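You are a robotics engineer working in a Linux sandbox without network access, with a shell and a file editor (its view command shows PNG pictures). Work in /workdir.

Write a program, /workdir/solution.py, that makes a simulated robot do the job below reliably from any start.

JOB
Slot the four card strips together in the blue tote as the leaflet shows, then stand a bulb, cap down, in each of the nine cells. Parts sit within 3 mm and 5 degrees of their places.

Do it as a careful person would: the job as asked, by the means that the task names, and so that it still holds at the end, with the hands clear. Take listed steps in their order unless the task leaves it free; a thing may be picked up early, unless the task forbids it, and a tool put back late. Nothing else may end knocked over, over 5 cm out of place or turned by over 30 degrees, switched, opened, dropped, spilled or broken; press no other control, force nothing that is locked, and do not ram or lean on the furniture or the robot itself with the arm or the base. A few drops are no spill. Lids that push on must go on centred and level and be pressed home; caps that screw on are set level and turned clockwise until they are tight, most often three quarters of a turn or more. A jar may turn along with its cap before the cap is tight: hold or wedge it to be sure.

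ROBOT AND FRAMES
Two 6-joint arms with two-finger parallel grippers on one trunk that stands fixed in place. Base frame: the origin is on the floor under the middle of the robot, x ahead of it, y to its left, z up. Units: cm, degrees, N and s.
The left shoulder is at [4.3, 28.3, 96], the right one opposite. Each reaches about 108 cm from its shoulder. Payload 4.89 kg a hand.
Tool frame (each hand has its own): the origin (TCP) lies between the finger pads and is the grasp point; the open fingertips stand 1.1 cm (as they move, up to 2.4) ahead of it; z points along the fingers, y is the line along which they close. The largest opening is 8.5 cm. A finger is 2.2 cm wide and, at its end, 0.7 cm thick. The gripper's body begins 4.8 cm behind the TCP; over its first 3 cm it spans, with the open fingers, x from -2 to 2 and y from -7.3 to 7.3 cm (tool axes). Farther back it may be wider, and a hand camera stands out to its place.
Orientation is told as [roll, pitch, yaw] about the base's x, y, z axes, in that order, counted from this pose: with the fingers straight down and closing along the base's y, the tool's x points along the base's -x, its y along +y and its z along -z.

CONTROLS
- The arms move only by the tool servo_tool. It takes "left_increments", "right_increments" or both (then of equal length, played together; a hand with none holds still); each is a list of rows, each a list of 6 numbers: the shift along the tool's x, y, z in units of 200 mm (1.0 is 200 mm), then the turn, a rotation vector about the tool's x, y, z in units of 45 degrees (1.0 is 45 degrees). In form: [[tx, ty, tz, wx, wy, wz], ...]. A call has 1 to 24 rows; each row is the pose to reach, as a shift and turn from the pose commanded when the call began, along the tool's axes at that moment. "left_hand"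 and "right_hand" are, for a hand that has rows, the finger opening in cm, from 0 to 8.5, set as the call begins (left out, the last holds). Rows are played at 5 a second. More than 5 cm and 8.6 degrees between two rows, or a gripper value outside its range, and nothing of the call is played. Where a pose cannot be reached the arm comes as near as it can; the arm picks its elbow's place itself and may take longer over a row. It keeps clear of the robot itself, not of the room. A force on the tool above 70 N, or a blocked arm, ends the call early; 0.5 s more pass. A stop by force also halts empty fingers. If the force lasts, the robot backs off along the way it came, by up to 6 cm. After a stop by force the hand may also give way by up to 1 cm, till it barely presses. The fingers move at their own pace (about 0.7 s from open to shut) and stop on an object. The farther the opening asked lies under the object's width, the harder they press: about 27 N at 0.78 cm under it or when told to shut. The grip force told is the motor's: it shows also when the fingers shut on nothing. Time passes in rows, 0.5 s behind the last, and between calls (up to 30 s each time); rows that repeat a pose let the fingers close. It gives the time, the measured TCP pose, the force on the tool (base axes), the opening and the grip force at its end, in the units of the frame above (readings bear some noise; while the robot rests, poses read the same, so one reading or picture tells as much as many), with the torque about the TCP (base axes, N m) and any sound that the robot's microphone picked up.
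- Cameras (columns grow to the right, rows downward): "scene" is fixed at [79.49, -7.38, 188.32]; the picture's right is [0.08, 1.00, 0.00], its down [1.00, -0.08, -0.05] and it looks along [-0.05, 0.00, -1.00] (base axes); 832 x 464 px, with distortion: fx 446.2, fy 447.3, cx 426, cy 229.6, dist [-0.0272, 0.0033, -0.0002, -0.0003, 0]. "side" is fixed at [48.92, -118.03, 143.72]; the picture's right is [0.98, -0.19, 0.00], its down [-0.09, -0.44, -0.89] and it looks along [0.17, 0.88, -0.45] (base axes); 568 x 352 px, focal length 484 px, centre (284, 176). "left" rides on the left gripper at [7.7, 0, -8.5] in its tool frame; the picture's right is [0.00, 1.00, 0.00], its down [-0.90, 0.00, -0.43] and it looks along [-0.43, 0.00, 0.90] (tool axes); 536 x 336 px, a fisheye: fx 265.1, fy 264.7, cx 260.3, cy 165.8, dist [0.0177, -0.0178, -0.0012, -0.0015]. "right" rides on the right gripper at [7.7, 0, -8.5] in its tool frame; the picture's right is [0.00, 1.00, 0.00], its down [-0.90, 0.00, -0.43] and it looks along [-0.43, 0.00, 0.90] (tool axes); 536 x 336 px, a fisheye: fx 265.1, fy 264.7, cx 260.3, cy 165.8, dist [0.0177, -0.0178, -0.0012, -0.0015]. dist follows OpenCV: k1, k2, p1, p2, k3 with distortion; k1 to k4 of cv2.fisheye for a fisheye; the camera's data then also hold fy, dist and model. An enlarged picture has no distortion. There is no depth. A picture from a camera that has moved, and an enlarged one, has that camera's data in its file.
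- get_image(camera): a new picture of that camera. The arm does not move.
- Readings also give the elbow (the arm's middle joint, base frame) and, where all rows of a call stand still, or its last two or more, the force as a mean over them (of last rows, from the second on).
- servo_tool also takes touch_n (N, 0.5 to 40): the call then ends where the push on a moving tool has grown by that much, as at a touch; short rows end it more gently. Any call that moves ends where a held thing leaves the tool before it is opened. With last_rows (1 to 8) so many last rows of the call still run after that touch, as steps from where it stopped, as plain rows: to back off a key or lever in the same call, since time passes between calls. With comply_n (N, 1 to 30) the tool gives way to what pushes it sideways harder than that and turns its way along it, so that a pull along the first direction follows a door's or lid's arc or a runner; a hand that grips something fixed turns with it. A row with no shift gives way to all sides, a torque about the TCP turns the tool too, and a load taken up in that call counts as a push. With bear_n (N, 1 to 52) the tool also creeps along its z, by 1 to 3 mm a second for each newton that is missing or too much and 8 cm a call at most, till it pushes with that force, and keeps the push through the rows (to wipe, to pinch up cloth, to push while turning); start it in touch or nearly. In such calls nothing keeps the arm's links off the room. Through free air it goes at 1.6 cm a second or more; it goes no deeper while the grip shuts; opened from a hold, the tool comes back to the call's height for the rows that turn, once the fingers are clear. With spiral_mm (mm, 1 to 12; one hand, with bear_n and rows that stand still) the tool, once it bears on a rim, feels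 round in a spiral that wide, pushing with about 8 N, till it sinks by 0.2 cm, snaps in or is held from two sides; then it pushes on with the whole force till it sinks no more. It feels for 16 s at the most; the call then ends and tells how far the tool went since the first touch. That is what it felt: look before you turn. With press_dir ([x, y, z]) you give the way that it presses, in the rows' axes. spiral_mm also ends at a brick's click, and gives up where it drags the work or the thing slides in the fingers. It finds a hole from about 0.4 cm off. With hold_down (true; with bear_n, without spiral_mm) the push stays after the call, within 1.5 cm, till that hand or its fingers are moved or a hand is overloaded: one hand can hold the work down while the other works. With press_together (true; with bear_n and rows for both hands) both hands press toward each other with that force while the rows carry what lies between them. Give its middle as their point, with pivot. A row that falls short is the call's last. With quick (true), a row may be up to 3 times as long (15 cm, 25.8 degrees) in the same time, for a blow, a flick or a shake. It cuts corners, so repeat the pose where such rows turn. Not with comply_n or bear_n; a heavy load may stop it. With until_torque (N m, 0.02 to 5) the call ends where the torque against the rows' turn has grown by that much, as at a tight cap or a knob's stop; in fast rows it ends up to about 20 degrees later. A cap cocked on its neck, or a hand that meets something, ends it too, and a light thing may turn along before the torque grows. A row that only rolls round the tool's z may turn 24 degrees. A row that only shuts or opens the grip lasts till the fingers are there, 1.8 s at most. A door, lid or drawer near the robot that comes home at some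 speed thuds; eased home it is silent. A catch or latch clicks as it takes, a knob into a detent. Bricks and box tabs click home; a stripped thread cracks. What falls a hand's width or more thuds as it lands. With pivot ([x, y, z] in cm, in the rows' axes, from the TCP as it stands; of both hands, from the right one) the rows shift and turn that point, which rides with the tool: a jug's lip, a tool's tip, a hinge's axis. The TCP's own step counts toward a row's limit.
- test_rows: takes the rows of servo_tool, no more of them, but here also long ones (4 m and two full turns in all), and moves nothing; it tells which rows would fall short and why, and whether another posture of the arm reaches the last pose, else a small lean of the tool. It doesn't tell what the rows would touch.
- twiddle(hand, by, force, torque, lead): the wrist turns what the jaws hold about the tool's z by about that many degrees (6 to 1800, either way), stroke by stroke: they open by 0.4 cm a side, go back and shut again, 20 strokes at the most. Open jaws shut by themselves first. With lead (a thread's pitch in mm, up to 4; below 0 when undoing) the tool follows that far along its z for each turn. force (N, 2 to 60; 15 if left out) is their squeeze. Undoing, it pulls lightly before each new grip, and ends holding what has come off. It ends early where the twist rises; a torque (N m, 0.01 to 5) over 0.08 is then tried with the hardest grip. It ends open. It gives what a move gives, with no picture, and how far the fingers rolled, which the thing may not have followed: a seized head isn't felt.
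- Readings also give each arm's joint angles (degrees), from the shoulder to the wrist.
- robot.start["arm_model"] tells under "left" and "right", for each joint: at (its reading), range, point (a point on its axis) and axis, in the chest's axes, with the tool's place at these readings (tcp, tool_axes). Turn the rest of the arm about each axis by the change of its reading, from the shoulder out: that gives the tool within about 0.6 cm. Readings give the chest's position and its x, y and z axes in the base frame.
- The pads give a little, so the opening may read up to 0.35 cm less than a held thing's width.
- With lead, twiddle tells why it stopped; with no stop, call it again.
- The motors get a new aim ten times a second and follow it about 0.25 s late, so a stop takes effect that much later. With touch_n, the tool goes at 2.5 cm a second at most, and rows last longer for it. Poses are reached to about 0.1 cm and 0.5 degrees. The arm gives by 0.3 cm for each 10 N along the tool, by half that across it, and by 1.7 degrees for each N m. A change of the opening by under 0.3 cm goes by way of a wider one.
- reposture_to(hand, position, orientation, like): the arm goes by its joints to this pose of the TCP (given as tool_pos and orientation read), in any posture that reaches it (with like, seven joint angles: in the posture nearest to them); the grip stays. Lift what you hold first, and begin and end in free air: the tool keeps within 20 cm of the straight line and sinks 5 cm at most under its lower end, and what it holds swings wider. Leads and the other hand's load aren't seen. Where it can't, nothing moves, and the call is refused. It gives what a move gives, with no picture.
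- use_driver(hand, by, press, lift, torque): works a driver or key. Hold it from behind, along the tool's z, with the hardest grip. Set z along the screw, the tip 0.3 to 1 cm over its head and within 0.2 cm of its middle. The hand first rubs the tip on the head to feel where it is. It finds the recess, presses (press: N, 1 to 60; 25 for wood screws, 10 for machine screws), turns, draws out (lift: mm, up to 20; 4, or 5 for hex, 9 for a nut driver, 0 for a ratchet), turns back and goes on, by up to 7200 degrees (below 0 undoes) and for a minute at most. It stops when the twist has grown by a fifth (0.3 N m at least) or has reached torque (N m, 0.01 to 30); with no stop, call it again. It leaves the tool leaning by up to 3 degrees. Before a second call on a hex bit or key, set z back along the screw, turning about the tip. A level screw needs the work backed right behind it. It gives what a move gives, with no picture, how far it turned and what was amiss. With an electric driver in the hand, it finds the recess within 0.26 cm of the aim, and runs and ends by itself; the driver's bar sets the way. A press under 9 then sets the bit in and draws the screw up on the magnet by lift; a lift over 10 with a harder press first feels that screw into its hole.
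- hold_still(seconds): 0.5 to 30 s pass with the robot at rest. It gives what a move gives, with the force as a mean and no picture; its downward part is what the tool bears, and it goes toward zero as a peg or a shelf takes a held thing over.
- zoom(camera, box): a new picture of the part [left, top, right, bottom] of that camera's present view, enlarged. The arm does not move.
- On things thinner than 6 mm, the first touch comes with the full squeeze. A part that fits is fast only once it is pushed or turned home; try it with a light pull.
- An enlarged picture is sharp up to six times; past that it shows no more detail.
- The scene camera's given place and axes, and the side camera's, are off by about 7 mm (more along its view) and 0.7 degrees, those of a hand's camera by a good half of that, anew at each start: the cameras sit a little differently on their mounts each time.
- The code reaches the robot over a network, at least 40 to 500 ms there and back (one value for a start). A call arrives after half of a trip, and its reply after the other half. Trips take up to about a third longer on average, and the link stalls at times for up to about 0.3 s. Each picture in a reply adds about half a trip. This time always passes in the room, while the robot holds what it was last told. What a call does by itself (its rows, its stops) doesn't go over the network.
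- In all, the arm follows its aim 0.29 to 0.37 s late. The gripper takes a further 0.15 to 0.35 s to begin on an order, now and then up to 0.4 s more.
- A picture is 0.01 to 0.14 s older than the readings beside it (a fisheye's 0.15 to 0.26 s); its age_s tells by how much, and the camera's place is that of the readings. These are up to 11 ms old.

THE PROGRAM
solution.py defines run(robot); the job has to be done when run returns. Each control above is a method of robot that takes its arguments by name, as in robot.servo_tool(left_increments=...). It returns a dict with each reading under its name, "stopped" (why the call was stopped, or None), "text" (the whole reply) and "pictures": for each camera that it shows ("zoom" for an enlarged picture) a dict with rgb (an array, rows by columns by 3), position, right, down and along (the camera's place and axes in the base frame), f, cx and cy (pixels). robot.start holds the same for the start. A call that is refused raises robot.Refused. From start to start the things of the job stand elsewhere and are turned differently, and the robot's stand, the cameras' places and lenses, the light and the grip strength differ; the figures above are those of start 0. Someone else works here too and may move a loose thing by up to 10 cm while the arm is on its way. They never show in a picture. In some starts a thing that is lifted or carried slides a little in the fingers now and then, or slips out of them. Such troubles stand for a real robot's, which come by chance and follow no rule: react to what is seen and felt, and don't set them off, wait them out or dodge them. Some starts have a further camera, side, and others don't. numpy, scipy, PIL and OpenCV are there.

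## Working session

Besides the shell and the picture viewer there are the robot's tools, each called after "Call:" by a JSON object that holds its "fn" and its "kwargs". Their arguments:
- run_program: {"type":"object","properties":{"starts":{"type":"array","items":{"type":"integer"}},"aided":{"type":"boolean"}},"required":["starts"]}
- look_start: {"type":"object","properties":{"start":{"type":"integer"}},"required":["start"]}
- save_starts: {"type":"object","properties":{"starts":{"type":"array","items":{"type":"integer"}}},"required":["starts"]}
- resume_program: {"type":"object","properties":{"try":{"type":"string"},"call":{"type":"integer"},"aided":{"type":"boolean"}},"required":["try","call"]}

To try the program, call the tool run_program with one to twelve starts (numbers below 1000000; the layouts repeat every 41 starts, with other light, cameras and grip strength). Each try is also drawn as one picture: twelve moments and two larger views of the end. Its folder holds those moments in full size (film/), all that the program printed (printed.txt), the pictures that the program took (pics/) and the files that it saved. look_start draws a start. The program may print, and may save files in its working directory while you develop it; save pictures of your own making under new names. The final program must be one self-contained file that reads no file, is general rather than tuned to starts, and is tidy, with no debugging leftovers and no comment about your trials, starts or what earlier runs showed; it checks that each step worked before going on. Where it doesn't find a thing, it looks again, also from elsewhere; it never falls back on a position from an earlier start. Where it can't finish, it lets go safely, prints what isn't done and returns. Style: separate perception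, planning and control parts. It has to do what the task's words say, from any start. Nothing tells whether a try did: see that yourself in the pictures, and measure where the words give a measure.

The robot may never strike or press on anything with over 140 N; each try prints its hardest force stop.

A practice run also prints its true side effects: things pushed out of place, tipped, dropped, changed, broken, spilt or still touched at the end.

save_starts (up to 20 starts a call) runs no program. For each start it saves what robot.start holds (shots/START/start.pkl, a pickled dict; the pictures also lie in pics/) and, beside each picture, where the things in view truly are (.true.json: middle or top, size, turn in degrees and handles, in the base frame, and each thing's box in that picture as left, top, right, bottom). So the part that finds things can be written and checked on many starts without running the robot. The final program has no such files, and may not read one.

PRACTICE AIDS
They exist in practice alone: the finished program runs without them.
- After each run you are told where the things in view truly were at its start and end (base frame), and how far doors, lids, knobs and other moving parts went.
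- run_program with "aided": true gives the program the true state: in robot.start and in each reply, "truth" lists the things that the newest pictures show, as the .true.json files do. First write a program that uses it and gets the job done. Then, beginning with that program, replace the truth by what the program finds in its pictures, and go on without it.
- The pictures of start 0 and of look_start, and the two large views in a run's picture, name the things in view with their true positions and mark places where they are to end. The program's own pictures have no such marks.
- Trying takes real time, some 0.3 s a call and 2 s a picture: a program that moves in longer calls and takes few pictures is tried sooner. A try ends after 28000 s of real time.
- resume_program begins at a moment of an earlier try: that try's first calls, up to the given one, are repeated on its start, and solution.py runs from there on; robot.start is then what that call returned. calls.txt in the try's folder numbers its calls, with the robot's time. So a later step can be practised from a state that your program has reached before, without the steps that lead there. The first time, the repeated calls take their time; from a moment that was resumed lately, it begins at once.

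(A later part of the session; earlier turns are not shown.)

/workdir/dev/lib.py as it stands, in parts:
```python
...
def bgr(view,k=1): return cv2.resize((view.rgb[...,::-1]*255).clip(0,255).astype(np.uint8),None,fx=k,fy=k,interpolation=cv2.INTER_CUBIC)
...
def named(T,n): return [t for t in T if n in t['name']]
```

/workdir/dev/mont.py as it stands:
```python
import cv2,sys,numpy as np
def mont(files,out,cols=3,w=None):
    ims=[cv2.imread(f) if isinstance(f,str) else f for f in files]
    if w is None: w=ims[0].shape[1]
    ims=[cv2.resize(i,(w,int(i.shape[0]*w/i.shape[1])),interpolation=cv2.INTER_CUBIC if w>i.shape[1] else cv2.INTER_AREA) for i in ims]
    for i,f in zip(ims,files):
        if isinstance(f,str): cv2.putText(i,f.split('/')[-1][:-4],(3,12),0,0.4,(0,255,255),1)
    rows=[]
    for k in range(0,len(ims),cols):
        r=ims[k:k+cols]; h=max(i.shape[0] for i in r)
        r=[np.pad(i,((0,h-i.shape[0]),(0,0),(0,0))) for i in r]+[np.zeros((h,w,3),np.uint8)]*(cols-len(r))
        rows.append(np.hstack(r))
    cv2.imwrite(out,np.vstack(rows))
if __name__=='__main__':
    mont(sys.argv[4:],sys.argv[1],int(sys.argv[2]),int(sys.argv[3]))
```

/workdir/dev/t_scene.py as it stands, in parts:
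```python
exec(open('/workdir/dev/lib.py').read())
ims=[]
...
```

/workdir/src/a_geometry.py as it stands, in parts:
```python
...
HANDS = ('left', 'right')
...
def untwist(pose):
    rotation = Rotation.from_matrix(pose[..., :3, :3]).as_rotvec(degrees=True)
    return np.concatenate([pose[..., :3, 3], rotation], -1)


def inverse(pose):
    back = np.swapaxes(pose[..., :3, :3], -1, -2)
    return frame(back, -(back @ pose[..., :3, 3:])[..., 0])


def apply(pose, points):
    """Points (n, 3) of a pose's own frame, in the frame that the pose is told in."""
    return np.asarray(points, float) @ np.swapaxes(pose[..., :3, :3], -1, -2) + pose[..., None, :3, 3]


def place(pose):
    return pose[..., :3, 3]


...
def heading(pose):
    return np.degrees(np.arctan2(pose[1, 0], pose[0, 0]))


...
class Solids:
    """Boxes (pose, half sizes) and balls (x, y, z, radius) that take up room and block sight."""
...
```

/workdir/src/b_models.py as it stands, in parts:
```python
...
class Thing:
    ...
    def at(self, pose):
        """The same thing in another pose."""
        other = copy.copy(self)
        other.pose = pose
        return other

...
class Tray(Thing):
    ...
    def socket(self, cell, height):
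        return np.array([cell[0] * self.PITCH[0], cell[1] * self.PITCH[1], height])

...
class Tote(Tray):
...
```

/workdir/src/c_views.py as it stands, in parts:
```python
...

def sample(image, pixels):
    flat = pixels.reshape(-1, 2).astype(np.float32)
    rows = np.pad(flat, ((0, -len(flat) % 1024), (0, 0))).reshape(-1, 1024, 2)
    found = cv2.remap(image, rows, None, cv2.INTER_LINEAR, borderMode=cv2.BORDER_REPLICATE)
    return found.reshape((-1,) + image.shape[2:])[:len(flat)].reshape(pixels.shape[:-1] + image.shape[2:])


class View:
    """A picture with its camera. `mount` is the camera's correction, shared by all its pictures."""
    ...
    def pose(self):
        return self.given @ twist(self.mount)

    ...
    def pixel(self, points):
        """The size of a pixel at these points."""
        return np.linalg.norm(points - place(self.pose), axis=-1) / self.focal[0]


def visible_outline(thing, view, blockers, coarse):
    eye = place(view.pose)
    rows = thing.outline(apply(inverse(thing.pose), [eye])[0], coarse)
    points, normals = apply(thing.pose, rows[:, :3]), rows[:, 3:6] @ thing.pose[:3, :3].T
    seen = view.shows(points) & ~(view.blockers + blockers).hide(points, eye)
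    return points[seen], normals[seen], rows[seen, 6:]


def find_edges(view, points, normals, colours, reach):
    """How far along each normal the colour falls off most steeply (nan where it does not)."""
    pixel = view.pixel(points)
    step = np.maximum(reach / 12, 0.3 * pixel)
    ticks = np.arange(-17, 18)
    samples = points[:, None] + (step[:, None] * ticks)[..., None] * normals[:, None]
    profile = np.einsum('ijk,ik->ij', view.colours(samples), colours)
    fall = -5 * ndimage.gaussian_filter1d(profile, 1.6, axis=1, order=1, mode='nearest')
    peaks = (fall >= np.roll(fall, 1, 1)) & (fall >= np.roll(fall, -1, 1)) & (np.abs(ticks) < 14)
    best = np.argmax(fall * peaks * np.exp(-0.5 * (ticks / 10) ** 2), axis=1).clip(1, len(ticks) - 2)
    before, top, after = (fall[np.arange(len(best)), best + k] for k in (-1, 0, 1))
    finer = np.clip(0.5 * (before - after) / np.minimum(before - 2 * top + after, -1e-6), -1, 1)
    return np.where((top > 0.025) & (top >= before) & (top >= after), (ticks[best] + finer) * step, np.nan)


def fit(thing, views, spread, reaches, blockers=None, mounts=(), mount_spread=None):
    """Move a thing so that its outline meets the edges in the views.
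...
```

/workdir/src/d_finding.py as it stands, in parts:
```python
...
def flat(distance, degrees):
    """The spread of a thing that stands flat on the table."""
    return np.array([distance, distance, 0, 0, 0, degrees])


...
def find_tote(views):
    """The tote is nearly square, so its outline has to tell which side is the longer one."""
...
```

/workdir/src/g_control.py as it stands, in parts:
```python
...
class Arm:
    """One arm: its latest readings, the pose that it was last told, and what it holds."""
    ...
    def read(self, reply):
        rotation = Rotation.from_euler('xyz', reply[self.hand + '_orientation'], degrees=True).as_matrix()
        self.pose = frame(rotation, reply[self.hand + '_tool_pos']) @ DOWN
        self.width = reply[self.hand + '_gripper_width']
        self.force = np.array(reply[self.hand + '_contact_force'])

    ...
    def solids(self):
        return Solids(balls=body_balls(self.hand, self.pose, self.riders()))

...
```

Call:
{"fn": "run_program", "kwargs": {"starts": [0,2,3,7,10,11,12,14], "aided": true}}

```text
start 0: the program ran to its end; ended at 149 s after 101 calls; force stops 0; side effects: none; picture: runs/008_start0/film.png
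truly, at the start (base frame, cm): divider tote middle [78.7, 1.2, 76.8], turned 180.0 degrees; white partition strip middle [71.4, 39.6, 78.1], turned 28.0 degrees; brown partition strip middle [73.8, 35.2, 78.1], turned 28.0 degrees; white partition strip middle [76.2, 30.8, 78.1], turned 28.0 degrees; brown partition strip middle [78.5, 26.4, 78.1], turned 28.0 degrees; pearl bulb middle [91.9, -15.3, 78.4], turned -171.0 degrees; pearl bulb middle [93.8, -24.3, 78.4], turned -66.0 degrees; pearl bulb middle [77.4, -33.5, 79.0], turned 4.0 degrees; pearl bulb middle [61.0, -0.6, 78.4], turned 65.0 degrees; pearl bulb middle [61.5, -30.8, 78.4], turned -115.0 degrees; pearl bulb middle [94.8, -35.6, 78.4], turned 14.0 degrees; pearl bulb middle [69.5, -17.5, 79.0], turned 132.0 degrees; pearl bulb middle [60.6, -15.8, 78.4], turned 110.0 degrees; pearl bulb middle [80.7, -42.5, 78.4], turned -2.0 degrees; strip holder middle [75.0, 33.0, 75.3], turned -62.0 degrees; bulb carrier middle [77.5, -25.5, 75.4], turned -90.0 degrees
truly, at the end (base frame, cm): divider tote middle [78.7, 1.2, 76.8], turned 180.0 degrees; white partition strip middle [71.4, 39.6, 78.1], turned 28.0 degrees; brown partition strip middle [73.8, 35.2, 78.1], turned 28.0 degrees; white partition strip middle [76.2, 30.8, 78.1], turned 28.0 degrees; brown partition strip middle [78.5, 26.4, 78.1], turned 28.0 degrees; pearl bulb middle [91.9, -15.3, 78.4], turned -171.0 degrees; pearl bulb middle [93.8, -24.3, 78.4], turned -66.0 degrees; pearl bulb middle [77.4, -33.5, 79.0], turned 4.0 degrees; pearl bulb middle [61.0, -0.6, 78.4], turned 65.0 degrees; pearl bulb middle [61.5, -30.8, 78.4], turned -115.0 degrees; pearl bulb middle [94.8, -35.6, 78.4], turned 14.0 degrees; pearl bulb middle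 [69.5, -17.5, 79.0], turned 132.0 degrees; pearl bulb middle [60.6, -15.8, 78.4], turned 110.0 degrees; pearl bulb middle [80.7, -42.5, 78.4], turned -2.0 degrees; bulb carrier middle [77.5, -25.5, 75.4], turned -90.0 degrees
t 149.2

start 2: the program ran to its end; ended at 71 s after 36 calls; force stops 0; side effects: none; picture: runs/008_start2/film.png
truly, at the start (base frame, cm): divider tote middle [79.6, 4.8, 76.8], turned -14.0 degrees; white partition strip middle [83.4, 43.9, 78.1], turned -16.0 degrees; brown partition strip middle [81.9, 39.1, 78.1], turned -16.0 degrees; white partition strip middle [80.5, 34.3, 78.1], turned -16.0 degrees; brown partition strip middle [79.1, 29.5, 78.1], turned -16.0 degrees; pearl bulb middle [91.7, -47.2, 78.4], turned 9.0 degrees; pearl bulb middle [98.4, -19.2, 78.4], turned -56.0 degrees; pearl bulb middle [110.7, -27.1, 78.4], turned -86.0 degrees; pearl bulb middle [85.9, -15.7, 79.0], turned 90.0 degrees; pearl bulb middle [82.5, -25.5, 79.0], turned 58.0 degrees; pearl bulb middle [73.4, -44.9, 78.4], turned -22.0 degrees; pearl bulb middle [65.6, -31.0, 78.4], turned 60.0 degrees; pearl bulb middle [67.3, -20.2, 76.0], turned 96.0 degrees; pearl bulb middle [83.6, -44.1, 78.4], turned 45.0 degrees; bulb carrier middle [82.5, -25.5, 75.4], turned -90.0 degrees
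truly, at the end (base frame, cm): divider tote middle [79.6, 4.8, 76.8], turned -14.0 degrees; white partition strip middle [83.4, 43.9, 78.1], turned -16.0 degrees; brown partition strip middle [81.9, 39.1, 78.1], turned -16.0 degrees; white partition strip middle [80.5, 34.3, 78.1], turned -16.0 degrees; brown partition strip middle [79.1, 29.5, 78.1], turned -16.0 degrees; pearl bulb middle [91.7, -47.2, 78.4], turned 9.0 degrees; pearl bulb middle [98.4, -19.2, 78.4], turned -56.0 degrees; pearl bulb middle [110.7, -27.1, 78.4], turned -86.0 degrees; pearl bulb middle [85.9, -15.7, 79.0], turned 90.0 degrees; pearl bulb middle [82.5, -25.5, 79.0], turned 58.0 degrees; pearl bulb middle [73.4, -44.9, 78.4], turned -22.0 degrees; pearl bulb middle [67.2, -36.8, 76.0], turned 27.0 degrees; pearl bulb middle [67.3, -20.2, 76.0], turned 96.0 degrees; pearl bulb middle [83.6, -44.1, 78.4], turned 45.0 degrees; bulb carrier middle [82.5, -25.5, 75.4], turned -90.0 degrees
t None

start 3: the program ran to its end; ended at 70 s after 36 calls; force stops 0; side effects: none; picture: runs/008_start3/film.png
truly, at the start (base frame, cm): divider tote middle [73.3, 1.1, 76.8], turned 94.0 degrees; white partition strip middle [74.2, 34.7, 78.1], turned 14.0 degrees; brown partition strip middle [75.4, 29.8, 78.1], turned 14.0 degrees; white partition strip middle [76.6, 24.9, 78.1], turned 14.0 degrees; brown partition strip middle [77.8, 20.1, 78.1], turned 14.0 degrees; pearl bulb middle [90.8, -14.7, 78.4], turned -5.0 degrees; pearl bulb middle [78.2, -24.8, 79.0], turned 5.0 degrees; pearl bulb middle [86.6, -25.9, 79.0], turned 133.0 degrees; pearl bulb middle [93.0, -47.2, 78.4], turned 113.0 degrees; pearl bulb middle [95.0, 0.9, 78.4], turned -144.0 degrees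; pearl bulb middle [99.7, -35.3, 78.4], turned -71.0 degrees; pearl bulb middle [67.1, -17.3, 78.4], turned 14.0 degrees; pearl bulb middle [66.7, -31.4, 78.4], turned 126.0 degrees; pearl bulb middle [72.2, -46.3, 76.0], turned 6.0 degrees; strip holder middle [76.0, 27.4, 75.3], turned -76.0 degrees; bulb carrier middle [82.5, -30.5, 75.4], turned -90.0 degrees
truly, at the end (base frame, cm): divider tote middle [73.3, 1.1, 76.8], turned 94.0 degrees; white partition strip middle [74.2, 34.7, 78.1], turned 14.0 degrees; brown partition strip middle [75.4, 29.8, 78.1], turned 14.0 degrees; white partition strip middle [76.6, 24.9, 78.1], turned 14.0 degrees; brown partition strip middle [77.8, 20.1, 78.1], turned 14.0 degrees; pearl bulb middle [90.8, -14.7, 78.4], turned -5.0 degrees; pearl bulb middle [78.2, -24.8, 79.0], turned 5.0 degrees; pearl bulb middle [86.6, -25.9, 79.0], turned 133.0 degrees; pearl bulb middle [93.0, -47.2, 78.4], turned 113.0 degrees; pearl bulb middle [95.0, 0.9, 78.4], turned -144.0 degrees; pearl bulb middle [99.7, -35.3, 78.4], turned -71.0 degrees; pearl bulb middle [67.1, -17.3, 78.4], turned 14.0 degrees; pearl bulb middle [66.7, -31.4, 78.4], turned 126.0 degrees; pearl bulb middle [72.2, -46.3, 76.0], turned 6.0 degrees; bulb carrier middle [82.5, -30.5, 75.4], turned -90.0 degrees
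t None

start 7: the program ran to its end; ended at 68 s after 34 calls; force stops 0; side effects: none; picture: runs/008_start7/film.png
truly, at the start (base frame, cm): divider tote middle [78.6, 10.7, 76.8], turned -163.0 degrees; white partition strip middle [77.8, 46.1, 78.1], turned 2.0 degrees; brown partition strip middle [78.0, 41.1, 78.1], turned 2.0 degrees; white partition strip middle [78.2, 36.1, 78.1], turned 2.0 degrees; brown partition strip middle [78.4, 31.1, 78.1], turned 2.0 degrees; pearl bulb middle [93.3, -20.7, 78.4], turned 55.0 degrees; pearl bulb middle [102.0, -25.8, 78.4], turned -24.0 degrees; pearl bulb middle [86.4, -4.4, 76.0], turned 9.0 degrees; pearl bulb middle [77.5, -12.5, 79.0], turned 21.0 degrees; pearl bulb middle [79.8, -37.8, 78.4], turned 86.0 degrees; pearl bulb middle [77.5, -28.5, 79.0], turned 95.0 degrees; pearl bulb middle [60.7, -10.3, 78.4], turned -34.0 degrees; pearl bulb middle [62.6, -18.1, 78.4], turned -170.0 degrees; pearl bulb middle [60.9, -27.7, 78.4], turned 7.0 degrees; strip holder middle [78.1, 38.6, 75.3], turned -88.0 degrees; bulb carrier middle [77.5, -20.5, 75.4], turned -90.0 degrees
truly, at the end (base frame, cm): divider tote middle [78.6, 10.7, 76.8], turned -163.0 degrees; white partition strip middle [77.8, 46.1, 78.1], turned 2.0 degrees; brown partition strip middle [78.0, 41.1, 78.1], turned 2.0 degrees; white partition strip middle [78.2, 36.1, 78.1], turned 2.0 degrees; brown partition strip middle [78.4, 31.1, 78.1], turned 2.0 degrees; pearl bulb middle [93.3, -20.7, 78.4], turned 55.0 degrees; pearl bulb middle [102.0, -25.8, 78.4], turned -24.0 degrees; pearl bulb middle [86.4, -4.4, 76.0], turned 9.0 degrees; pearl bulb middle [77.5, -12.5, 79.0], turned 21.0 degrees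; pearl bulb middle [79.8, -37.8, 78.4], turned 86.0 degrees; pearl bulb middle [77.5, -28.5, 79.0], turned 95.0 degrees; pearl bulb middle [60.7, -10.3, 78.4], turned -34.0 degrees; pearl bulb middle [62.6, -18.1, 78.4], turned -170.0 degrees; pearl bulb middle [60.9, -27.7, 78.4], turned 7.0 degrees; bulb carrier middle [77.5, -20.5, 75.4], turned -90.0 degrees
t None

start 10: the program ran to its end; ended at 63 s after 34 calls; force stops 0; side effects: none; picture: runs/008_start10/film.png
truly, at the start (base frame, cm): divider tote middle [81.9, 6.8, 76.8], turned -20.0 degrees; white partition strip middle [77.6, 42.2, 78.1], turned -11.0 degrees; brown partition strip middle [76.6, 37.3, 78.1], turned -11.0 degrees; white partition strip middle [75.7, 32.4, 78.1], turned -11.0 degrees; brown partition strip middle [74.8, 27.4, 78.1], turned -11.0 degrees; pearl bulb middle [82.7, -45.5, 78.4], turned -95.0 degrees; pearl bulb middle [98.8, -20.0, 76.0], turned -89.0 degrees; pearl bulb middle [65.0, -28.4, 78.4], turned 11.0 degrees; pearl bulb middle [74.6, -13.5, 76.3], turned 56.0 degrees; pearl bulb middle [87.0, -28.3, 79.0], turned 58.0 degrees; pearl bulb middle [93.1, -43.6, 78.4], turned -15.0 degrees; pearl bulb middle [69.6, -43.5, 78.4], turned -153.0 degrees; pearl bulb middle [78.8, -25.5, 79.0], turned -72.0 degrees; pearl bulb middle [111.6, -21.8, 78.4], turned -49.0 degrees; strip holder middle [76.2, 34.8, 75.3], turned -101.0 degrees; bulb carrier middle [82.5, -25.5, 75.4], turned -90.0 degrees
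truly, at the end (base frame, cm): divider tote middle [81.9, 6.8, 76.8], turned -20.0 degrees; white partition strip middle [77.6, 42.2, 78.1], turned -11.0 degrees; brown partition strip middle [76.6, 37.3, 78.1], turned -11.0 degrees; white partition strip middle [75.7, 32.4, 78.1], turned -11.0 degrees; brown partition strip middle [74.8, 27.4, 78.1], turned -11.0 degrees; pearl bulb middle [82.7, -45.5, 78.4], turned -95.0 degrees; pearl bulb middle [98.8, -20.0, 76.0], turned -89.0 degrees; pearl bulb middle [65.0, -28.4, 78.4], turned 11.0 degrees; pearl bulb middle [74.6, -13.5, 76.3], turned 56.0 degrees; pearl bulb middle [87.0, -28.3, 79.0], turned 58.0 degrees; pearl bulb middle [93.1, -43.6, 78.4], turned -15.0 degrees; pearl bulb middle [69.6, -43.5, 78.4], turned -153.0 degrees; pearl bulb middle [78.8, -25.5, 79.0], turned -72.0 degrees; pearl bulb middle [111.6, -21.8, 78.4], turned -49.0 degrees; bulb carrier middle [82.5, -25.5, 75.4], turned -90.0 degrees; leaflet middle [110.3, 10.2, 87.3], turned -86.0 degrees
t None

start 11: the program ran to its end; ended at 78 s after 36 calls; force stops 0; side effects: none; picture: runs/008_start11/film.png
truly, at the start (base frame, cm): divider tote middle [77.4, 2.8, 76.8], turned -95.0 degrees; white partition strip middle [71.6, 36.5, 78.1], turned 3.0 degrees; brown partition strip middle [71.9, 31.5, 78.1], turned 3.0 degrees; white partition strip middle [72.2, 26.5, 78.1], turned 3.0 degrees; brown partition strip middle [72.4, 21.6, 78.1], turned 3.0 degrees; pearl bulb middle [88.1, -15.5, 76.0], turned -4.0 degrees; pearl bulb middle [60.3, -20.5, 78.4], turned -86.0 degrees; pearl bulb middle [87.7, -33.1, 79.0], turned -39.0 degrees; pearl bulb middle [77.5, -22.5, 79.0], turned 21.0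 degrees; pearl bulb middle [59.4, -29.9, 78.4], turned -170.0 degrees; pearl bulb middle [60.8, -45.2, 78.4], turned -109.0 degrees; pearl bulb middle [84.1, -46.1, 78.4], turned -25.0 degrees; pearl bulb middle [70.5, -45.3, 78.4], turned -155.0 degrees; pearl bulb middle [103.3, -32.0, 78.4], turned -8.0 degrees; strip holder middle [72.0, 29.0, 75.3], turned -87.0 degrees; bulb carrier middle [77.5, -30.5, 75.4], turned -90.0 degrees
truly, at the end (base frame, cm): divider tote middle [77.4, 2.8, 76.8], turned -95.0 degrees; white partition strip middle [71.6, 36.5, 78.1], turned 3.0 degrees; brown partition strip middle [71.9, 31.5, 78.1], turned 3.0 degrees; white partition strip middle [72.2, 26.5, 78.1], turned 3.0 degrees; brown partition strip middle [72.4, 21.6, 78.1], turned 3.0 degrees; pearl bulb middle [88.1, -15.5, 76.0], turned -4.0 degrees; pearl bulb middle [60.3, -20.5, 78.4], turned -86.0 degrees; pearl bulb middle [87.7, -33.1, 79.0], turned -39.0 degrees; pearl bulb middle [77.5, -22.5, 79.0], turned 21.0 degrees; pearl bulb middle [59.4, -29.9, 78.4], turned -170.0 degrees; pearl bulb middle [60.8, -45.2, 78.4], turned -109.0 degrees; pearl bulb middle [84.1, -46.1, 78.4], turned -25.0 degrees; pearl bulb middle [70.5, -45.3, 78.4], turned -155.0 degrees; pearl bulb middle [103.3, -32.0, 78.4], turned -8.0 degrees; bulb carrier middle [77.5, -30.5, 75.4], turned -90.0 degrees
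t None

start 12: the program ran to its end; ended at 83 s after 39 calls; force stops 0; side effects: none; picture: runs/008_start12/film.png
truly, at the start (base frame, cm): divider tote middle [80.7, 0.2, 76.8], turned -74.0 degrees; white partition strip middle [79.0, 38.3, 78.1], turned -23.0 degrees; brown partition strip middle [77.0, 33.7, 78.1], turned -23.0 degrees; white partition strip middle [75.1, 29.1, 78.1], turned -23.0 degrees; brown partition strip middle [73.2, 24.5, 78.1], turned -23.0 degrees; pearl bulb middle [101.5, -40.0, 78.4], turned -165.0 degrees; pearl bulb middle [85.5, -30.5, 79.0], turned -53.0 degrees; pearl bulb middle [68.8, -47.1, 78.4], turned -64.0 degrees; pearl bulb middle [61.6, -6.5, 78.4], turned 104.0 degrees; pearl bulb middle [60.8, -38.5, 78.4], turned 16.0 degrees; pearl bulb middle [84.2, -45.3, 78.4], turned -156.0 degrees; pearl bulb middle [60.7, -19.0, 78.4], turned 6.0 degrees; pearl bulb middle [76.6, -25.6, 79.0], turned -56.0 degrees; pearl bulb middle [69.5, -38.5, 79.0], turned -154.0 degrees; bulb carrier middle [77.5, -30.5, 75.4], turned -90.0 degrees; strip holder middle [76.1, 31.4, 75.3], turned -113.0 degrees
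truly, at the end (base frame, cm): divider tote middle [80.7, 0.2, 76.8], turned -74.0 degrees; white partition strip middle [79.0, 38.3, 78.1], turned -23.0 degrees; brown partition strip middle [77.0, 33.7, 78.1], turned -23.0 degrees; white partition strip middle [75.1, 29.1, 78.1], turned -23.0 degrees; brown partition strip middle [73.2, 24.5, 78.1], turned -23.0 degrees; pearl bulb middle [101.5, -40.0, 78.4], turned -165.0 degrees; pearl bulb middle [85.5, -30.5, 79.0], turned -53.0 degrees; pearl bulb middle [68.8, -47.1, 78.4], turned -64.0 degrees; pearl bulb middle [61.6, -6.5, 78.4], turned 104.0 degrees; pearl bulb middle [60.8, -38.5, 78.4], turned 16.0 degrees; pearl bulb middle [84.2, -45.3, 78.4], turned -156.0 degrees; pearl bulb middle [60.7, -19.0, 78.4], turned 6.0 degrees; pearl bulb middle [76.6, -25.6, 79.0], turned -56.0 degrees; pearl bulb middle [69.5, -38.5, 79.0], turned -154.0 degrees; bulb carrier middle [77.5, -30.5, 75.4], turned -90.0 degrees
t None

start 14: the program ran to its end; ended at 74 s after 36 calls; force stops 0; side effects: none; picture: runs/008_start14/film.png
truly, at the start (base frame, cm): divider tote middle [65.1, 7.8, 76.8], turned -1.0 degrees; white partition strip middle [62.4, 48.3, 78.1], turned -15.0 degrees; brown partition strip middle [61.1, 43.4, 78.1], turned -15.0 degrees; white partition strip middle [59.7, 38.6, 78.1], turned -15.0 degrees; brown partition strip middle [58.4, 33.8, 78.1], turned -15.0 degrees; pearl bulb middle [84.6, -10.5, 78.4], turned -3.0 degrees; pearl bulb middle [75.3, -39.6, 78.4], turned 59.0 degrees; pearl bulb middle [86.0, -31.7, 78.4], turned 87.0 degrees; pearl bulb middle [71.3, -17.4, 79.0], turned -109.0 degrees; pearl bulb middle [50.8, -19.3, 78.4],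 turned -75.0 degrees; pearl bulb middle [83.9, -20.5, 76.0], turned 90.0 degrees; pearl bulb middle [51.9, -33.1, 78.4], turned 93.0 degrees; pearl bulb middle [50.4, -11.1, 78.4], turned -41.0 degrees; pearl bulb middle [71.1, -29.2, 79.0], turned 111.0 degrees; strip holder middle [60.4, 41.0, 75.3], turned -105.0 degrees; bulb carrier middle [67.5, -20.5, 75.4], turned -90.0 degrees
truly, at the end (base frame, cm): divider tote middle [65.1, 7.8, 76.8], turned -1.0 degrees; white partition strip middle [62.4, 48.3, 78.1], turned -15.0 degrees; brown partition strip middle [61.1, 43.4, 78.1], turned -15.0 degrees; white partition strip middle [59.7, 38.6, 78.1], turned -15.0 degrees; brown partition strip middle [58.4, 33.8, 78.1], turned -15.0 degrees; pearl bulb middle [84.6, -10.5, 78.4], turned -3.0 degrees; pearl bulb middle [75.3, -39.6, 78.4], turned 59.0 degrees; pearl bulb middle [86.0, -31.7, 78.4], turned 87.0 degrees; pearl bulb middle [71.3, -17.4, 79.0], turned -109.0 degrees; pearl bulb middle [50.8, -19.3, 78.4], turned -75.0 degrees; pearl bulb middle [83.9, -20.5, 76.0], turned 90.0 degrees; pearl bulb middle [51.9, -33.1, 78.4], turned 93.0 degrees; pearl bulb middle [50.4, -11.1, 78.4], turned -41.0 degrees; pearl bulb middle [71.1, -29.2, 79.0], turned 111.0 degrees; bulb carrier middle [67.5, -20.5, 75.4], turned -90.0 degrees; strip holder middle [60.4, 41.0, 75.3], turned -105.0 degrees
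t None
```

```bash
cd /workdir && cat runs/008_start0/dead.txt | cut -c1-120; cat >> dev/lib.py <<'EOF'
def calls(run): return pickle.load(open(f'/workdir/runs/{run}/calls.pkl','rb'))
def arms_of(reply):
    class R: start=reply
    return {h:Arm(R,h) for h in HANDS}
def views_of(run):
    """All pictures of a recorded run: (tag, camera, view, truth, call index), and the mounts."""
    log=calls(run); mounts={c:np.zeros(6) for c in log[0][2]['pictures']}; out=[]; last=log[0][2]
    for i,(n,k,r,tag) in enumerate(log):
        if 'left_tool_pos' in r: last=r
        if n in ('get_image','zoom'):
            c=k['camera']; v=View(r['pictures'][c if n=='get_image' else 'zoom'],mounts[c]); A=arms_of(last)
            v.blockers=A['left'].solids()+A['right'].solids(); v.tag,v.cam,v.truth,v.i,v.arms,v.zoomed=tag,c,r.get('truth'),i,A,n=='zoom'; out.append(v)
    return out,mounts
EOF
python3 - <<'EOF'
exec(open('/workdir/dev/lib.py').read())
log=calls('008_start2'); prev=None
for i,(n,k,r,tag) in enumerate(log):
    if 'truth' not in r: continue
    b=[t for t in r['truth'] if 'pearl' in t['name'] and np.linalg.norm(np.subtract(t['centre'],[66,-33,77]))<7]
    if i>24: print(i,n,tag,r.get('t'),r.get('right_tool_pos'),[(t['centre'],t['tilt']) for t in b],[l for l in r['text'].split('\n') if 'sound' in l or 'heard' in l])
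EOF
```

```text
0 0.03 [-0.01  0.06  0.12 -0.3   0.1   0.1 ] [-0.01  0.06  0.13 -0.3   0.1   0.1 ]
0 0.06 [-0.02 -0.04  0.01 -0.3   0.1   0.1 ] [-0.03 -0.03  0.01 -0.3   0.1   0.1 ]
0 0.09 [ 0.02  0.01  0.04 -0.3   0.1   0.1 ] [ 0.01  0.01  0.03 -0.3   0.1   0.1 ]
0 0.12 [ 0.02 -0.02  0.03 -0.3   0.1   0.1 ] [ 0.02 -0.02  0.02 -0.3   0.1   0.1 ]
0 0.2 [ 0.05 -0.05  0.   -0.3   0.1   0.1 ] [ 0.06 -0.06  0.02 -0.3   0.1   0.1 ]
0 0.3 [ 0.    0.05  0.03 -0.3   0.1   0.1 ] [-0.01  0.04  0.03 -0.3   0.1   0.1 ]
0 0.6 [-0.13 -0.08  0.02 -0.3   0.1   0.1 ] [-0.13 -0.08  0.02 -0.3   0.1   0.1 ]
0 1.2 [-0.04 -0.09  0.11 -0.3   0.1   0.1 ] [-0.05 -0.06  0.09 -0.3   0.1   0.1 ]
2 0.03 [-0.05 -0.06  0.06 -0.3   0.1   0.1 ] [-0.05 -0.06  0.06 -0.3   0.1   0.1 ]
2 0.06 [-0.05 -0.06  0.   -0.3   0.1   0.1 ] [-0.05 -0.06  0.   -0.3   0.1   0.1 ]
2 0.09 [-0.05 -0.04  0.01 -0.3   0.1   0.1 ] [-0.05 -0.04  0.01 -0.3   0.1   0.1 ]
2 0.12 [-0.05 -0.06  0.01 -0.3   0.1   0.1 ] [-0.06 -0.07  0.01 -0.3   0.1   0.1 ]
2 0.2 [ 0.04 -0.03  0.01 -0.3   0.1   0.1 ] [ 0.04 -0.04  0.01 -0.3   0.1   0.1 ]
2 0.3 [ 0.02 -0.    0.02 -0.3   0.1   0.1 ] [ 0.03 -0.01  0.01 -0.3   0.1   0.1 ]
2 0.6 [ 0.15  0.03  0.05 -0.3   0.1   0.1 ] [ 0.15  0.03  0.04 -0.3   0.1   0.1 ]
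2 1.2 [-0.01 -0.02  0.01 -0.3   0.1   0.1 ] [ 0.   -0.02 -0.   -0.3   0.1   0.1 ]
5 0.03 [-0.04  0.07  0.13 -0.3   0.1  -0.02] [-0.04  0.07  0.11 -0.3   0.1  -0.02]
5 0.06 [-0.04  0.07  0.11 -0.3   0.1  -0.26] [-0.04  0.07  0.11 -0.3   0.1  -0.26]
5 0.09 [-0.   -0.03  0.09 -0.3   0.1  -0.12] [-0.01 -0.02  0.1  -0.3   0.1  -0.12]
5 0.12 [-0.01 -0.02  0.1  -0.3   0.1  -0.1 ] [-0.01 -0.02  0.1  -0.3   0.1  -0.1 ]
5 0.2 [ 0.01 -0.01 -0.01 -0.3   0.1  -0.2 ] [ 0.   -0.01 -0.   -0.3   0.1  -0.2 ]
5 0.3 [ 0.   -0.01 -0.   -0.3   0.1   0.3 ] [ 0.   -0.01 -0.   -0.3   0.1   0.2 ]
5 0.6 [ 0.   -0.02 -0.   -0.3   0.1   0.  ] [ 0.   -0.02 -0.   -0.3   0.1   0.  ]
5 1.2 [ 0.   -0.02 -0.   -0.3   0.1   0.1 ] [ 0.   -0.02 -0.   -0.3   0.1   0.  ]
3 0.03 [ 0.01 -0.03  0.09  0.08  0.3  -0.  ] [ 0.01 -0.02  0.08  0.08  0.3  -0.  ]
3 0.06 [ 0.01 -0.02  0.08 -0.16  0.3  -0.  ] [ 0.01 -0.02  0.08 -0.16  0.3  -0.  ]
3 0.09 [ 0.02  0.    0.07  0.08 -0.1   0.  ] [ 0.02 -0.01  0.08  0.08 -0.1   0.  ]
3 0.12 [ 0.02  0.01  0.08  0.1  -0.   -0.  ] [ 0.01  0.    0.08  0.1  -0.   -0.  ]
3 0.2 [ 0.01  0.02  0.08 -0.2   0.1  -0.  ] [ 0.02  0.01  0.08 -0.2   0.1  -0.  ]
3 0.3 [ 0.01  0.07  0.07  0.   -0.   -0.  ] [-0.02  0.02  0.09  0.   -0.   -0.  ]
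3 0.6 [ 0.02 -0.06  0.09 -0.1   0.11  0.09] [ 0.02 -0.04  0.09 -0.1   0.1  -0.01]
3 1.2 [-0.    0.05 -0.01 -0.1   0.02  0.1 ] [-0.01  0.04  0.01 -0.1  -0.   -0.  ]
25 servo_tool bulbs 51.6 [69.66, -23.84, 109.52] [([65.6, -31.0, 78.4], 0)] []
26 get_image bulbs None None [([65.6, -31.0, 78.4], 0)] []
27 servo_tool bulbs 55.8 [86.34, -47.79, 111.29] [([65.6, -31.0, 78.4], 0)] []
28 get_image bulbs None None [([65.6, -31.0, 78.4], 0)] []
29 servo_tool bulb 59.7 [67.28, -23.98, 87.71] [([67.2, -36.8, 76.0], 78)] ['heard: thud']
30 get_image bulb None None [([67.2, -36.8, 76.0], 78)] []
31 servo_tool bulb 64.3 [64.66, -20.25, 88.1] [([67.2, -36.8, 76.0], 78)] []
32 get_image bulb None None [([67.2, -36.8, 76.0], 78)] []
33 servo_tool bulb 66.5 [64.68, -28.22, 90.42] [([67.2, -36.8, 76.0], 78)] []
34 get_image bulb None None [([67.2, -36.8, 76.0], 78)] []
35 servo_tool bulb 70.7 [68.41, -28.8, 90.22] [([67.2, -36.8, 76.0], 78)] []
36 get_image bulb None None [([67.2, -36.8, 76.0], 78)] []
```

```bash
cd /workdir && cat >> dev/lib.py <<'EOF'
RUNS=[f'008_start{s}' for s in (0,2,3,7,10,11,12,14)]
def calibrated(run):
    V,M=views_of(run); sc=[v for v in V if v.tag=='scene']; tv=[v for v in V if v.tag=='tote']
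    tote=find_tote(sc)[0]
    fit(tote,tv,flat(3,3),(2.5,1.5,1,.5),mounts=[M['left'],M['right']],mount_spread=[.3]*6)
    sup=fit(tote,tv,flat(1,1),(.4,.25,.15,.1),mounts=[M['left'],M['right']],mount_spread=[.4]*6)
    sup2=fit(tote,[v for v in V if v.tag in('scene','scene_bulbs')],np.zeros(6),(3,2,1,.5,.3,.2),mounts=[M['scene']],mount_spread=[.7,.7,1.2,.7,.7,.7])
    return V,M,tote,sup,sup2
EOF
python3 - <<'EOF'
exec(open('/workdir/dev/lib.py').read())
for run in RUNS:
    t0=time.time(); V,M,tote,sup,sup2=calibrated(run); T=named(V[0].truth,'tote')[0]
    per=[]
    for v in V:
        if v.tag=='tote':
            t=tote.at(tote.pose); fit(t,[v],[1,1,1,0,0,1],(.2,.1)); per.append(untwist(inverse(tote.pose)@t.pose)[[0,1,2,5]])
    print(run,place(tote.pose)[:2]-T['centre'][:2],round((heading(tote.pose)-T['yaw']+90)%180-90,2),np.array([sup,sup2]),M['left'],M['right'],M['scene'],np.abs(per).max(0),round(time.time()-t0,1))
ims=[]
for run in RUNS[:4]:
    V,M=views_of(run); ims+=[bgr(v) for v in V if v.tag in('scene_holder','holder')]
mont(ims,'/workdir/view/m.png',3,536)
EOF
```

```text
008_start0 [0.01 0.08] -0.07 [0.98 0.95] [-0.15 -0.24 -0.42  0.04 -0.03 -0.38] [ 0.57 -0.1  -0.01 -0.13  0.59  0.47] [ 0.3  -0.02 -0.54  0.06  0.12 -0.55] [0.05 0.04 0.08 0.03] 2.0
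008_start2 [-0.07 -0.1 ] 0.1 [0.97 0.97] [-0.51  0.26 -0.19  0.05 -0.12 -0.17] [-0.12 -0.21 -0.46 -0.26 -0.08  0.1 ] [ 0.02 -0.62  0.22  0.91 -0.03  0.04] [0.04 0.06 0.16 0.13] 1.8
008_start3 [-0.03  0.13] 0.09 [0.98 0.96] [ 0.03  0.04 -0.63  0.04  0.26 -0.03] [ 0.1   0.1   0.42 -0.13  0.23 -0.48] [-0.1  -0.13  0.28  0.61 -0.65  0.06] [0.09 0.04 0.07 0.06] 1.8
008_start7 [-0.16 -0.07] 0.27 [0.96 0.95] [-0.09  0.46 -0.78 -0.11  0.32 -0.03] [ 0.04  0.15  0.16 -0.1   0.56  0.26] [ 0.32 -0.32  0.68  0.02  0.34 -0.21] [0.02 0.02 0.12 0.07] 1.8
008_start10 [0.02 0.06] 0.58 [0.97 0.97] [-0.21 -0.03 -0.03 -0.08  0.29  0.29] [ 0.17  0.04  0.06  0.09  0.1  -0.08] [-0.23 -0.42 -0.04  0.49 -0.63  0.12] [0.03 0.05 0.12 0.1 ] 1.7
008_start11 [-0.1  -0.13] 0.05 [0.99 0.98] [-0.36  0.13  0.43 -0.16 -0.27  0.37] [ 0.39  0.1   0.38 -0.17 -0.1   0.41] [ 0.33 -0.22 -0.98  0.37  0.46  0.34] [0.03 0.05 0.1  0.07] 1.8
008_start12 [-0.08 -0.08] 0.37 [0.97 0.88] [ 0.39 -0.2  -0.8  -0.05 -0.02  0.33] [-0.18 -0.2  -0.26 -0.14  0.17  0.12] [-0.49  0.14  0.65  0.   -0.35 -0.44] [0.03 0.06 0.11 0.12] 1.8
008_start14 [-0.05  0.11] -0.08 [0.99 0.97] [-0.16 -0.05  0.22  0.06  0.   -0.03] [-0.37  0.5   0.85 -0.2  -0.27  0.12] [-0.1   0.09 -0.46  0.07 -0.41 -0.46] [0.06 0.02 0.09 0.09] 1.7
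```

View /workdir/view/m.png

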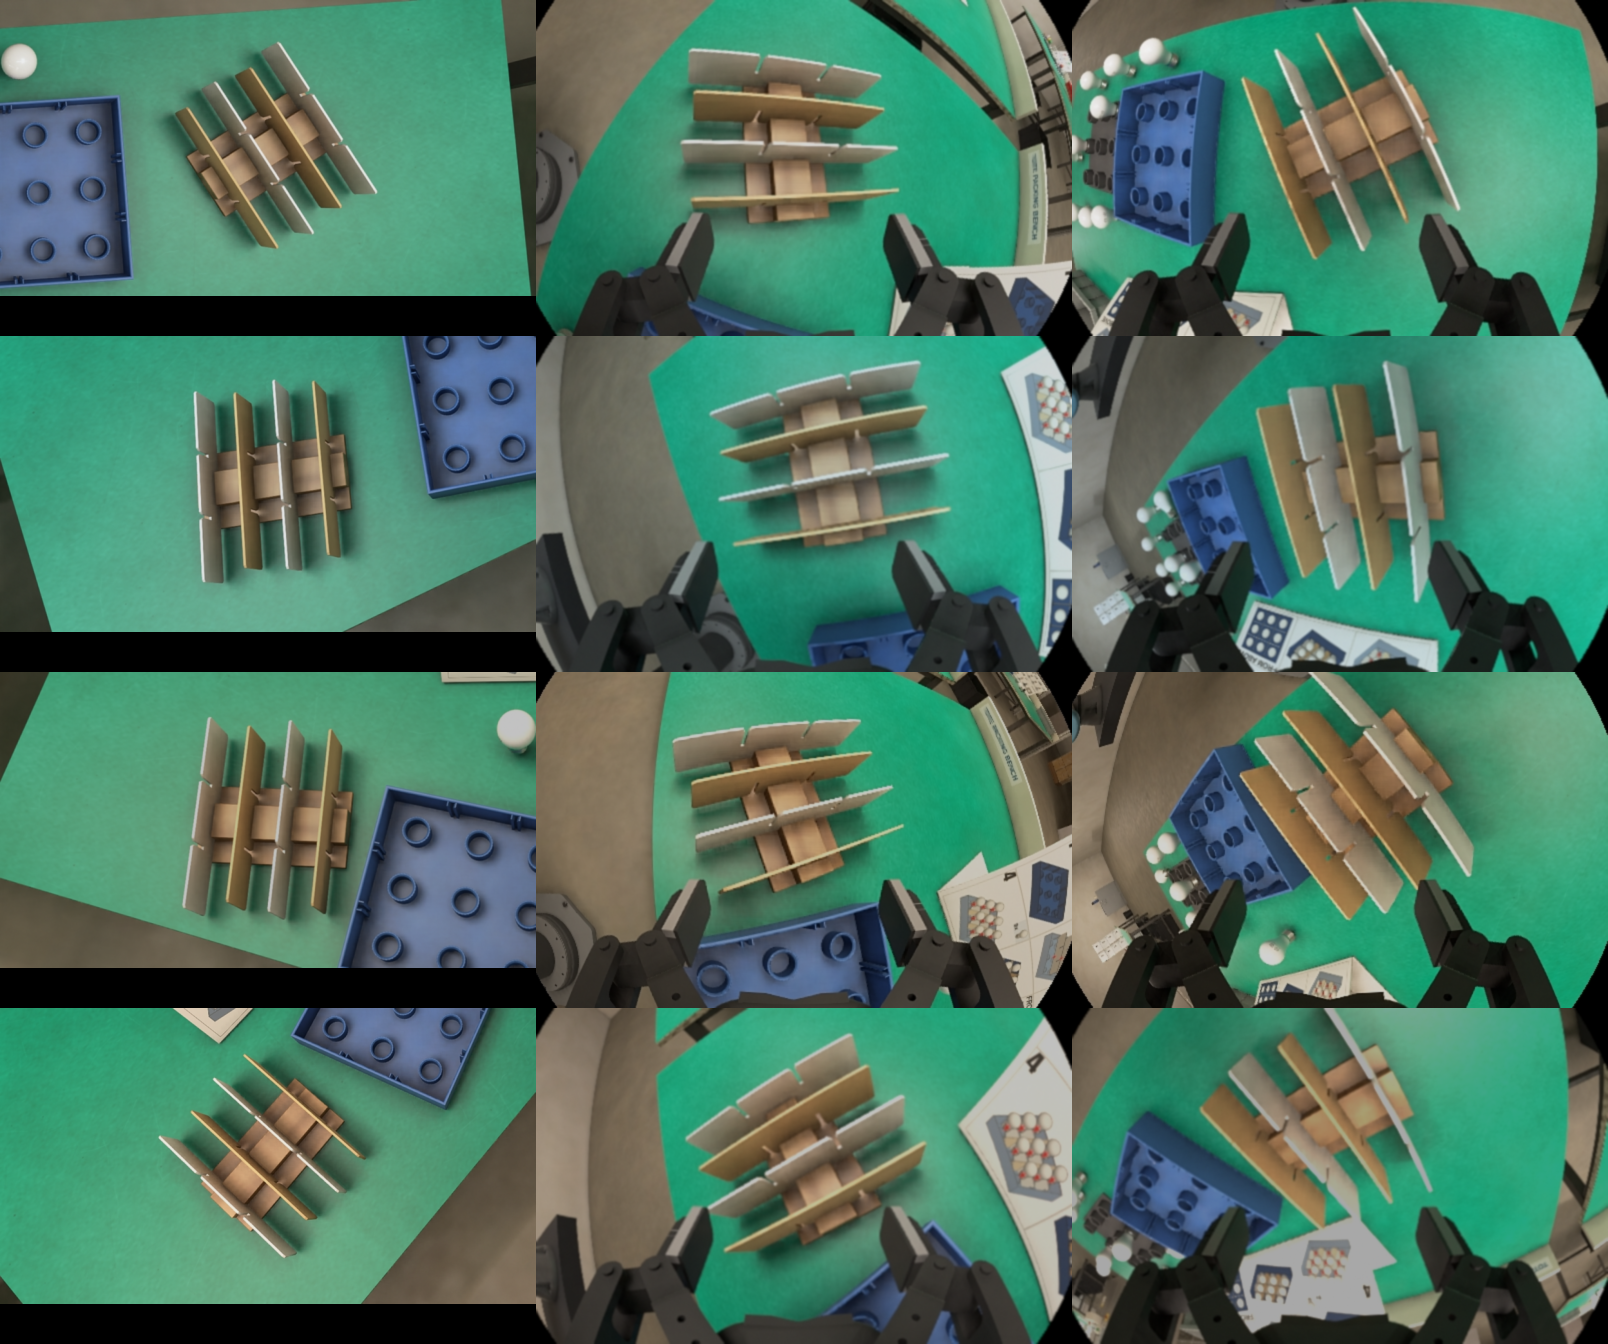

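```bash
cd /workdir && cat > dev/t_res.py <<'EOF'
exec(open('/workdir/dev/lib.py').read())
import collections
D=collections.defaultdict(list)
for run in RUNS:
    V,M,tote,sup,sup2=calibrated(run)
    for v in V:
        if v.tag!='tote': continue
        p,n,c=visible_outline(tote,v,Solids(),False); o=find_edges(v,p,n,c,.15); q=apply(inverse(tote.pose),p); nq=n@tote.pose[:3,:3]
        for a,b,cc,oo,px in zip(q,nq,c,o,v.pixel(p)):
            if np.isnan(oo) or abs(oo)>.15: continue
            k=int(abs(a[1])/11.5>abs(a[0])/12.4); d=abs(a[k]); H=Tote.HALF[k]
            if abs(a[2]-Tote.SOCKET_TOP)<.01:
                r=min(np.linalg.norm(a-tote.socket(x,a[2])) for x in Tote.CELLS); key='sock_in' if r<1.5 else 'sock_out'
            elif a[2]<.01: key=f'foot{k}'
            elif abs(d-H)>.1: key=f'inner{k}'
            else: key=f'far{k}' if cc[1] else f'near{k}'
            D[key].append((oo,oo/px,b[2],px))
for k in sorted(D):
    a=np.array(D[k]); A=np.c_[np.ones(len(a)),a[:,2]]; print(k,len(a),'cm %.3f px %.2f sd %.3f'%(a[:,0].mean(),a[:,1].mean(),a[:,0].std()),'const,nz',np.round(np.linalg.lstsq(A,a[:,0],rcond=None)[0],3),'nz %.2f'%a[:,2].mean())
EOF
python3 dev/t_res.py
```

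```text
far0 2580 cm 0.042 px 0.33 sd 0.032 const,nz [0.01 0.06] nz 0.54
far1 2707 cm 0.040 px 0.33 sd 0.034 const,nz [0.03 0.02] nz 0.53
foot0 186 cm -0.013 px -0.12 sd 0.038 const,nz [-0.03 -0.13] nz -0.15
foot1 256 cm -0.009 px -0.08 sd 0.029 const,nz [-0.01 -0.01] nz -0.18
inner0 2471 cm 0.058 px 0.45 sd 0.042 const,nz [-0.   -0.11] nz -0.54
inner1 2390 cm 0.052 px 0.40 sd 0.046 const,nz [-0.02 -0.13] nz -0.55
near0 563 cm 0.011 px 0.13 sd 0.031 const,nz [-0.03 -0.2 ] nz -0.20
near1 746 cm 0.013 px 0.14 sd 0.021 const,nz [-0.03 -0.15] nz -0.25
sock_in 4387 cm 0.038 px 0.30 sd 0.048 const,nz [-0.01 -0.13] nz -0.40
sock_out 3516 cm 0.016 px 0.12 sd 0.040 const,nz [-0.01 -0.07] nz -0.39
```

```bash
cd /workdir && cat > dev/t_cal.py <<'EOF'
exec(open('/workdir/dev/lib.py').read())
fe=find_edges
data=[calibrated(r) for r in RUNS]
def trial(name,bias,allv=False,**k):
    global find_edges
    find_edges=lambda v,p,n,c,r: fe(v,p,n,c,r)-bias*v.pixel(p)
    old={a:getattr(Tote,a) for a in k}
    for a in k: setattr(Tote,a,k[a])
    E=[];P=[]
    for V,M,tote,_,_ in data:
        tv=[v for v in V if v.tag=='tote' or (allv and v.cam in HANDS)]; keep=[M[h].copy() for h in HANDS]; t=tote.at(tote.pose)
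        fit(t,tv,flat(1,1),(.25,.15,.1,.1),mounts=[M['left'],M['right']],mount_spread=[.4]*6)
        E.append(place(t.pose)[:2]-named(V[0].truth,'tote')[0]['centre'][:2])
        for v in V:
            if v.tag=='tote': u=t.at(t.pose); fit(u,[v],[1,1,1,0,0,1],(.2,.1)); P.append(untwist(inverse(t.pose)@u.pose)[[0,1,2,5]])
        for h,x in zip(HANDS,keep): M[h][:]=x
    E=np.array(E); print(name,'rms',np.round(np.sqrt((E**2).mean(0)),3),'per',np.round(np.sqrt(np.mean(np.square(P),0)),3),np.round(np.mean(P,0)[2],3),E.T.ravel())
    for a in k: setattr(Tote,a,old[a])
trial('base',0); trial('b.3',.3); trial('b.3 all',.3,True); trial('b.3 wall.4',.3,WALL=.4)
EOF
python3 dev/t_cal.py
```

```text
base rms [0.08 0.1 ] per [0.02 0.02 0.06 0.05] -0.046 [ 0.01 -0.07 -0.03 -0.16  0.03 -0.1  -0.08 -0.05  0.08 -0.1   0.13 -0.07  0.06 -0.13 -0.08  0.11]
b.3 rms [0.07 0.1 ] per [0.02 0.02 0.03 0.04] -0.004 [ 0.02 -0.04 -0.01 -0.14  0.03 -0.08 -0.06 -0.04  0.09 -0.1   0.14 -0.04  0.1  -0.12 -0.08  0.11]
b.3 all rms [0.07 0.1 ] per [0.03 0.03 0.04 0.04] -0.017 [ 0.03 -0.05 -0.01 -0.16  0.04 -0.08 -0.07 -0.04  0.1  -0.11  0.13 -0.01  0.11 -0.11 -0.08  0.12]
b.3 wall.4 rms [0.07 0.1 ] per [0.02 0.02 0.03 0.04] -0.002 [ 0.02 -0.04 -0.01 -0.14  0.03 -0.08 -0.06 -0.04  0.09 -0.1   0.13 -0.04  0.1  -0.12 -0.08  0.11]
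```

```bash
cd /workdir && python3 - <<'EOF'
p='/workdir/src/c_views.py'; s=open(p).read()
s=s.replace('''    return np.where((top > 0.025) & (top >= before) & (top >= after), (ticks[best] + finer) * step, np.nan)''','''    offsets = (ticks[best] + finer) * step - BLOOM * pixel
    return np.where((top > 0.025) & (top >= before) & (top >= after), offsets, np.nan)''')
s=s.replace('''def sample(image, pixels):''','''BLOOM = 0.3  # pixels by which blur makes a bright thing look larger


def sample(image, pixels):''')
open(p,'w').write(s)
EOF
python3 - <<'EOF'
exec(open('/workdir/dev/lib.py').read())
for run in RUNS:
    V,M,tote,_,_=calibrated(run); T=named(V[0].truth,'tote')[0]; o=[]
    for h in HANDS:
        t=tote.at(tote.pose)
        for _ in range(2): fit(t,[v for v in V if v.cam==h],flat(1,1),(.25,.15,.1,.1),mounts=[M[h]],mount_spread=[.4]*6)
        o.append(np.r_[place(t.pose)[:2]-T['centre'][:2],(heading(t.pose)-T['yaw']+90)%180-90])
    r=calls(run)[0][2]; print(run,*o,r['chest position'],r['chest axes'][0])
EOF
```

```text
008_start0 [-0.01  0.07 -0.17] [ 0.04  0.11 -0.12] [-0.01, -0.01, 96.0] [1.0, -0.0002, 0.0]
008_start2 [-0.   -0.13 -0.09] [-0.06 -0.1  -0.17] [-0.01, 0.01, 95.99] [1.0, 0.0, 0.0]
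008_start3 [-0.03  0.13  0.01] [0.01 0.14 0.02] [-0.01, 0.01, 96.01] [1.0, -0.0002, 0.0]
008_start7 [-0.13 -0.05  0.43] [-0.16  0.    0.26] [-0.01, 0.01, 95.99] [1.0, -0.0002, 0.0]
008_start10 [0.03 0.1  0.45] [0.05 0.11 0.54] [-0.0, 0.0, 96.0] [1.0, -0.0002, 0.0]
008_start11 [-0.06 -0.18  0.22] [-0.09 -0.09  0.25] [0.0, 0.01, 95.99] [1.0, -0.0002, 0.0]
008_start12 [-0.05 -0.06  0.09] [-0.08 -0.1   0.12] [0.01, -0.01, 96.0] [1.0, 0.0, 0.0]
008_start14 [-0.07  0.11 -0.17] [ 0.01  0.12 -0.17] [0.01, -0.01, 96.02] [1.0, 0.0, 0.0]
```

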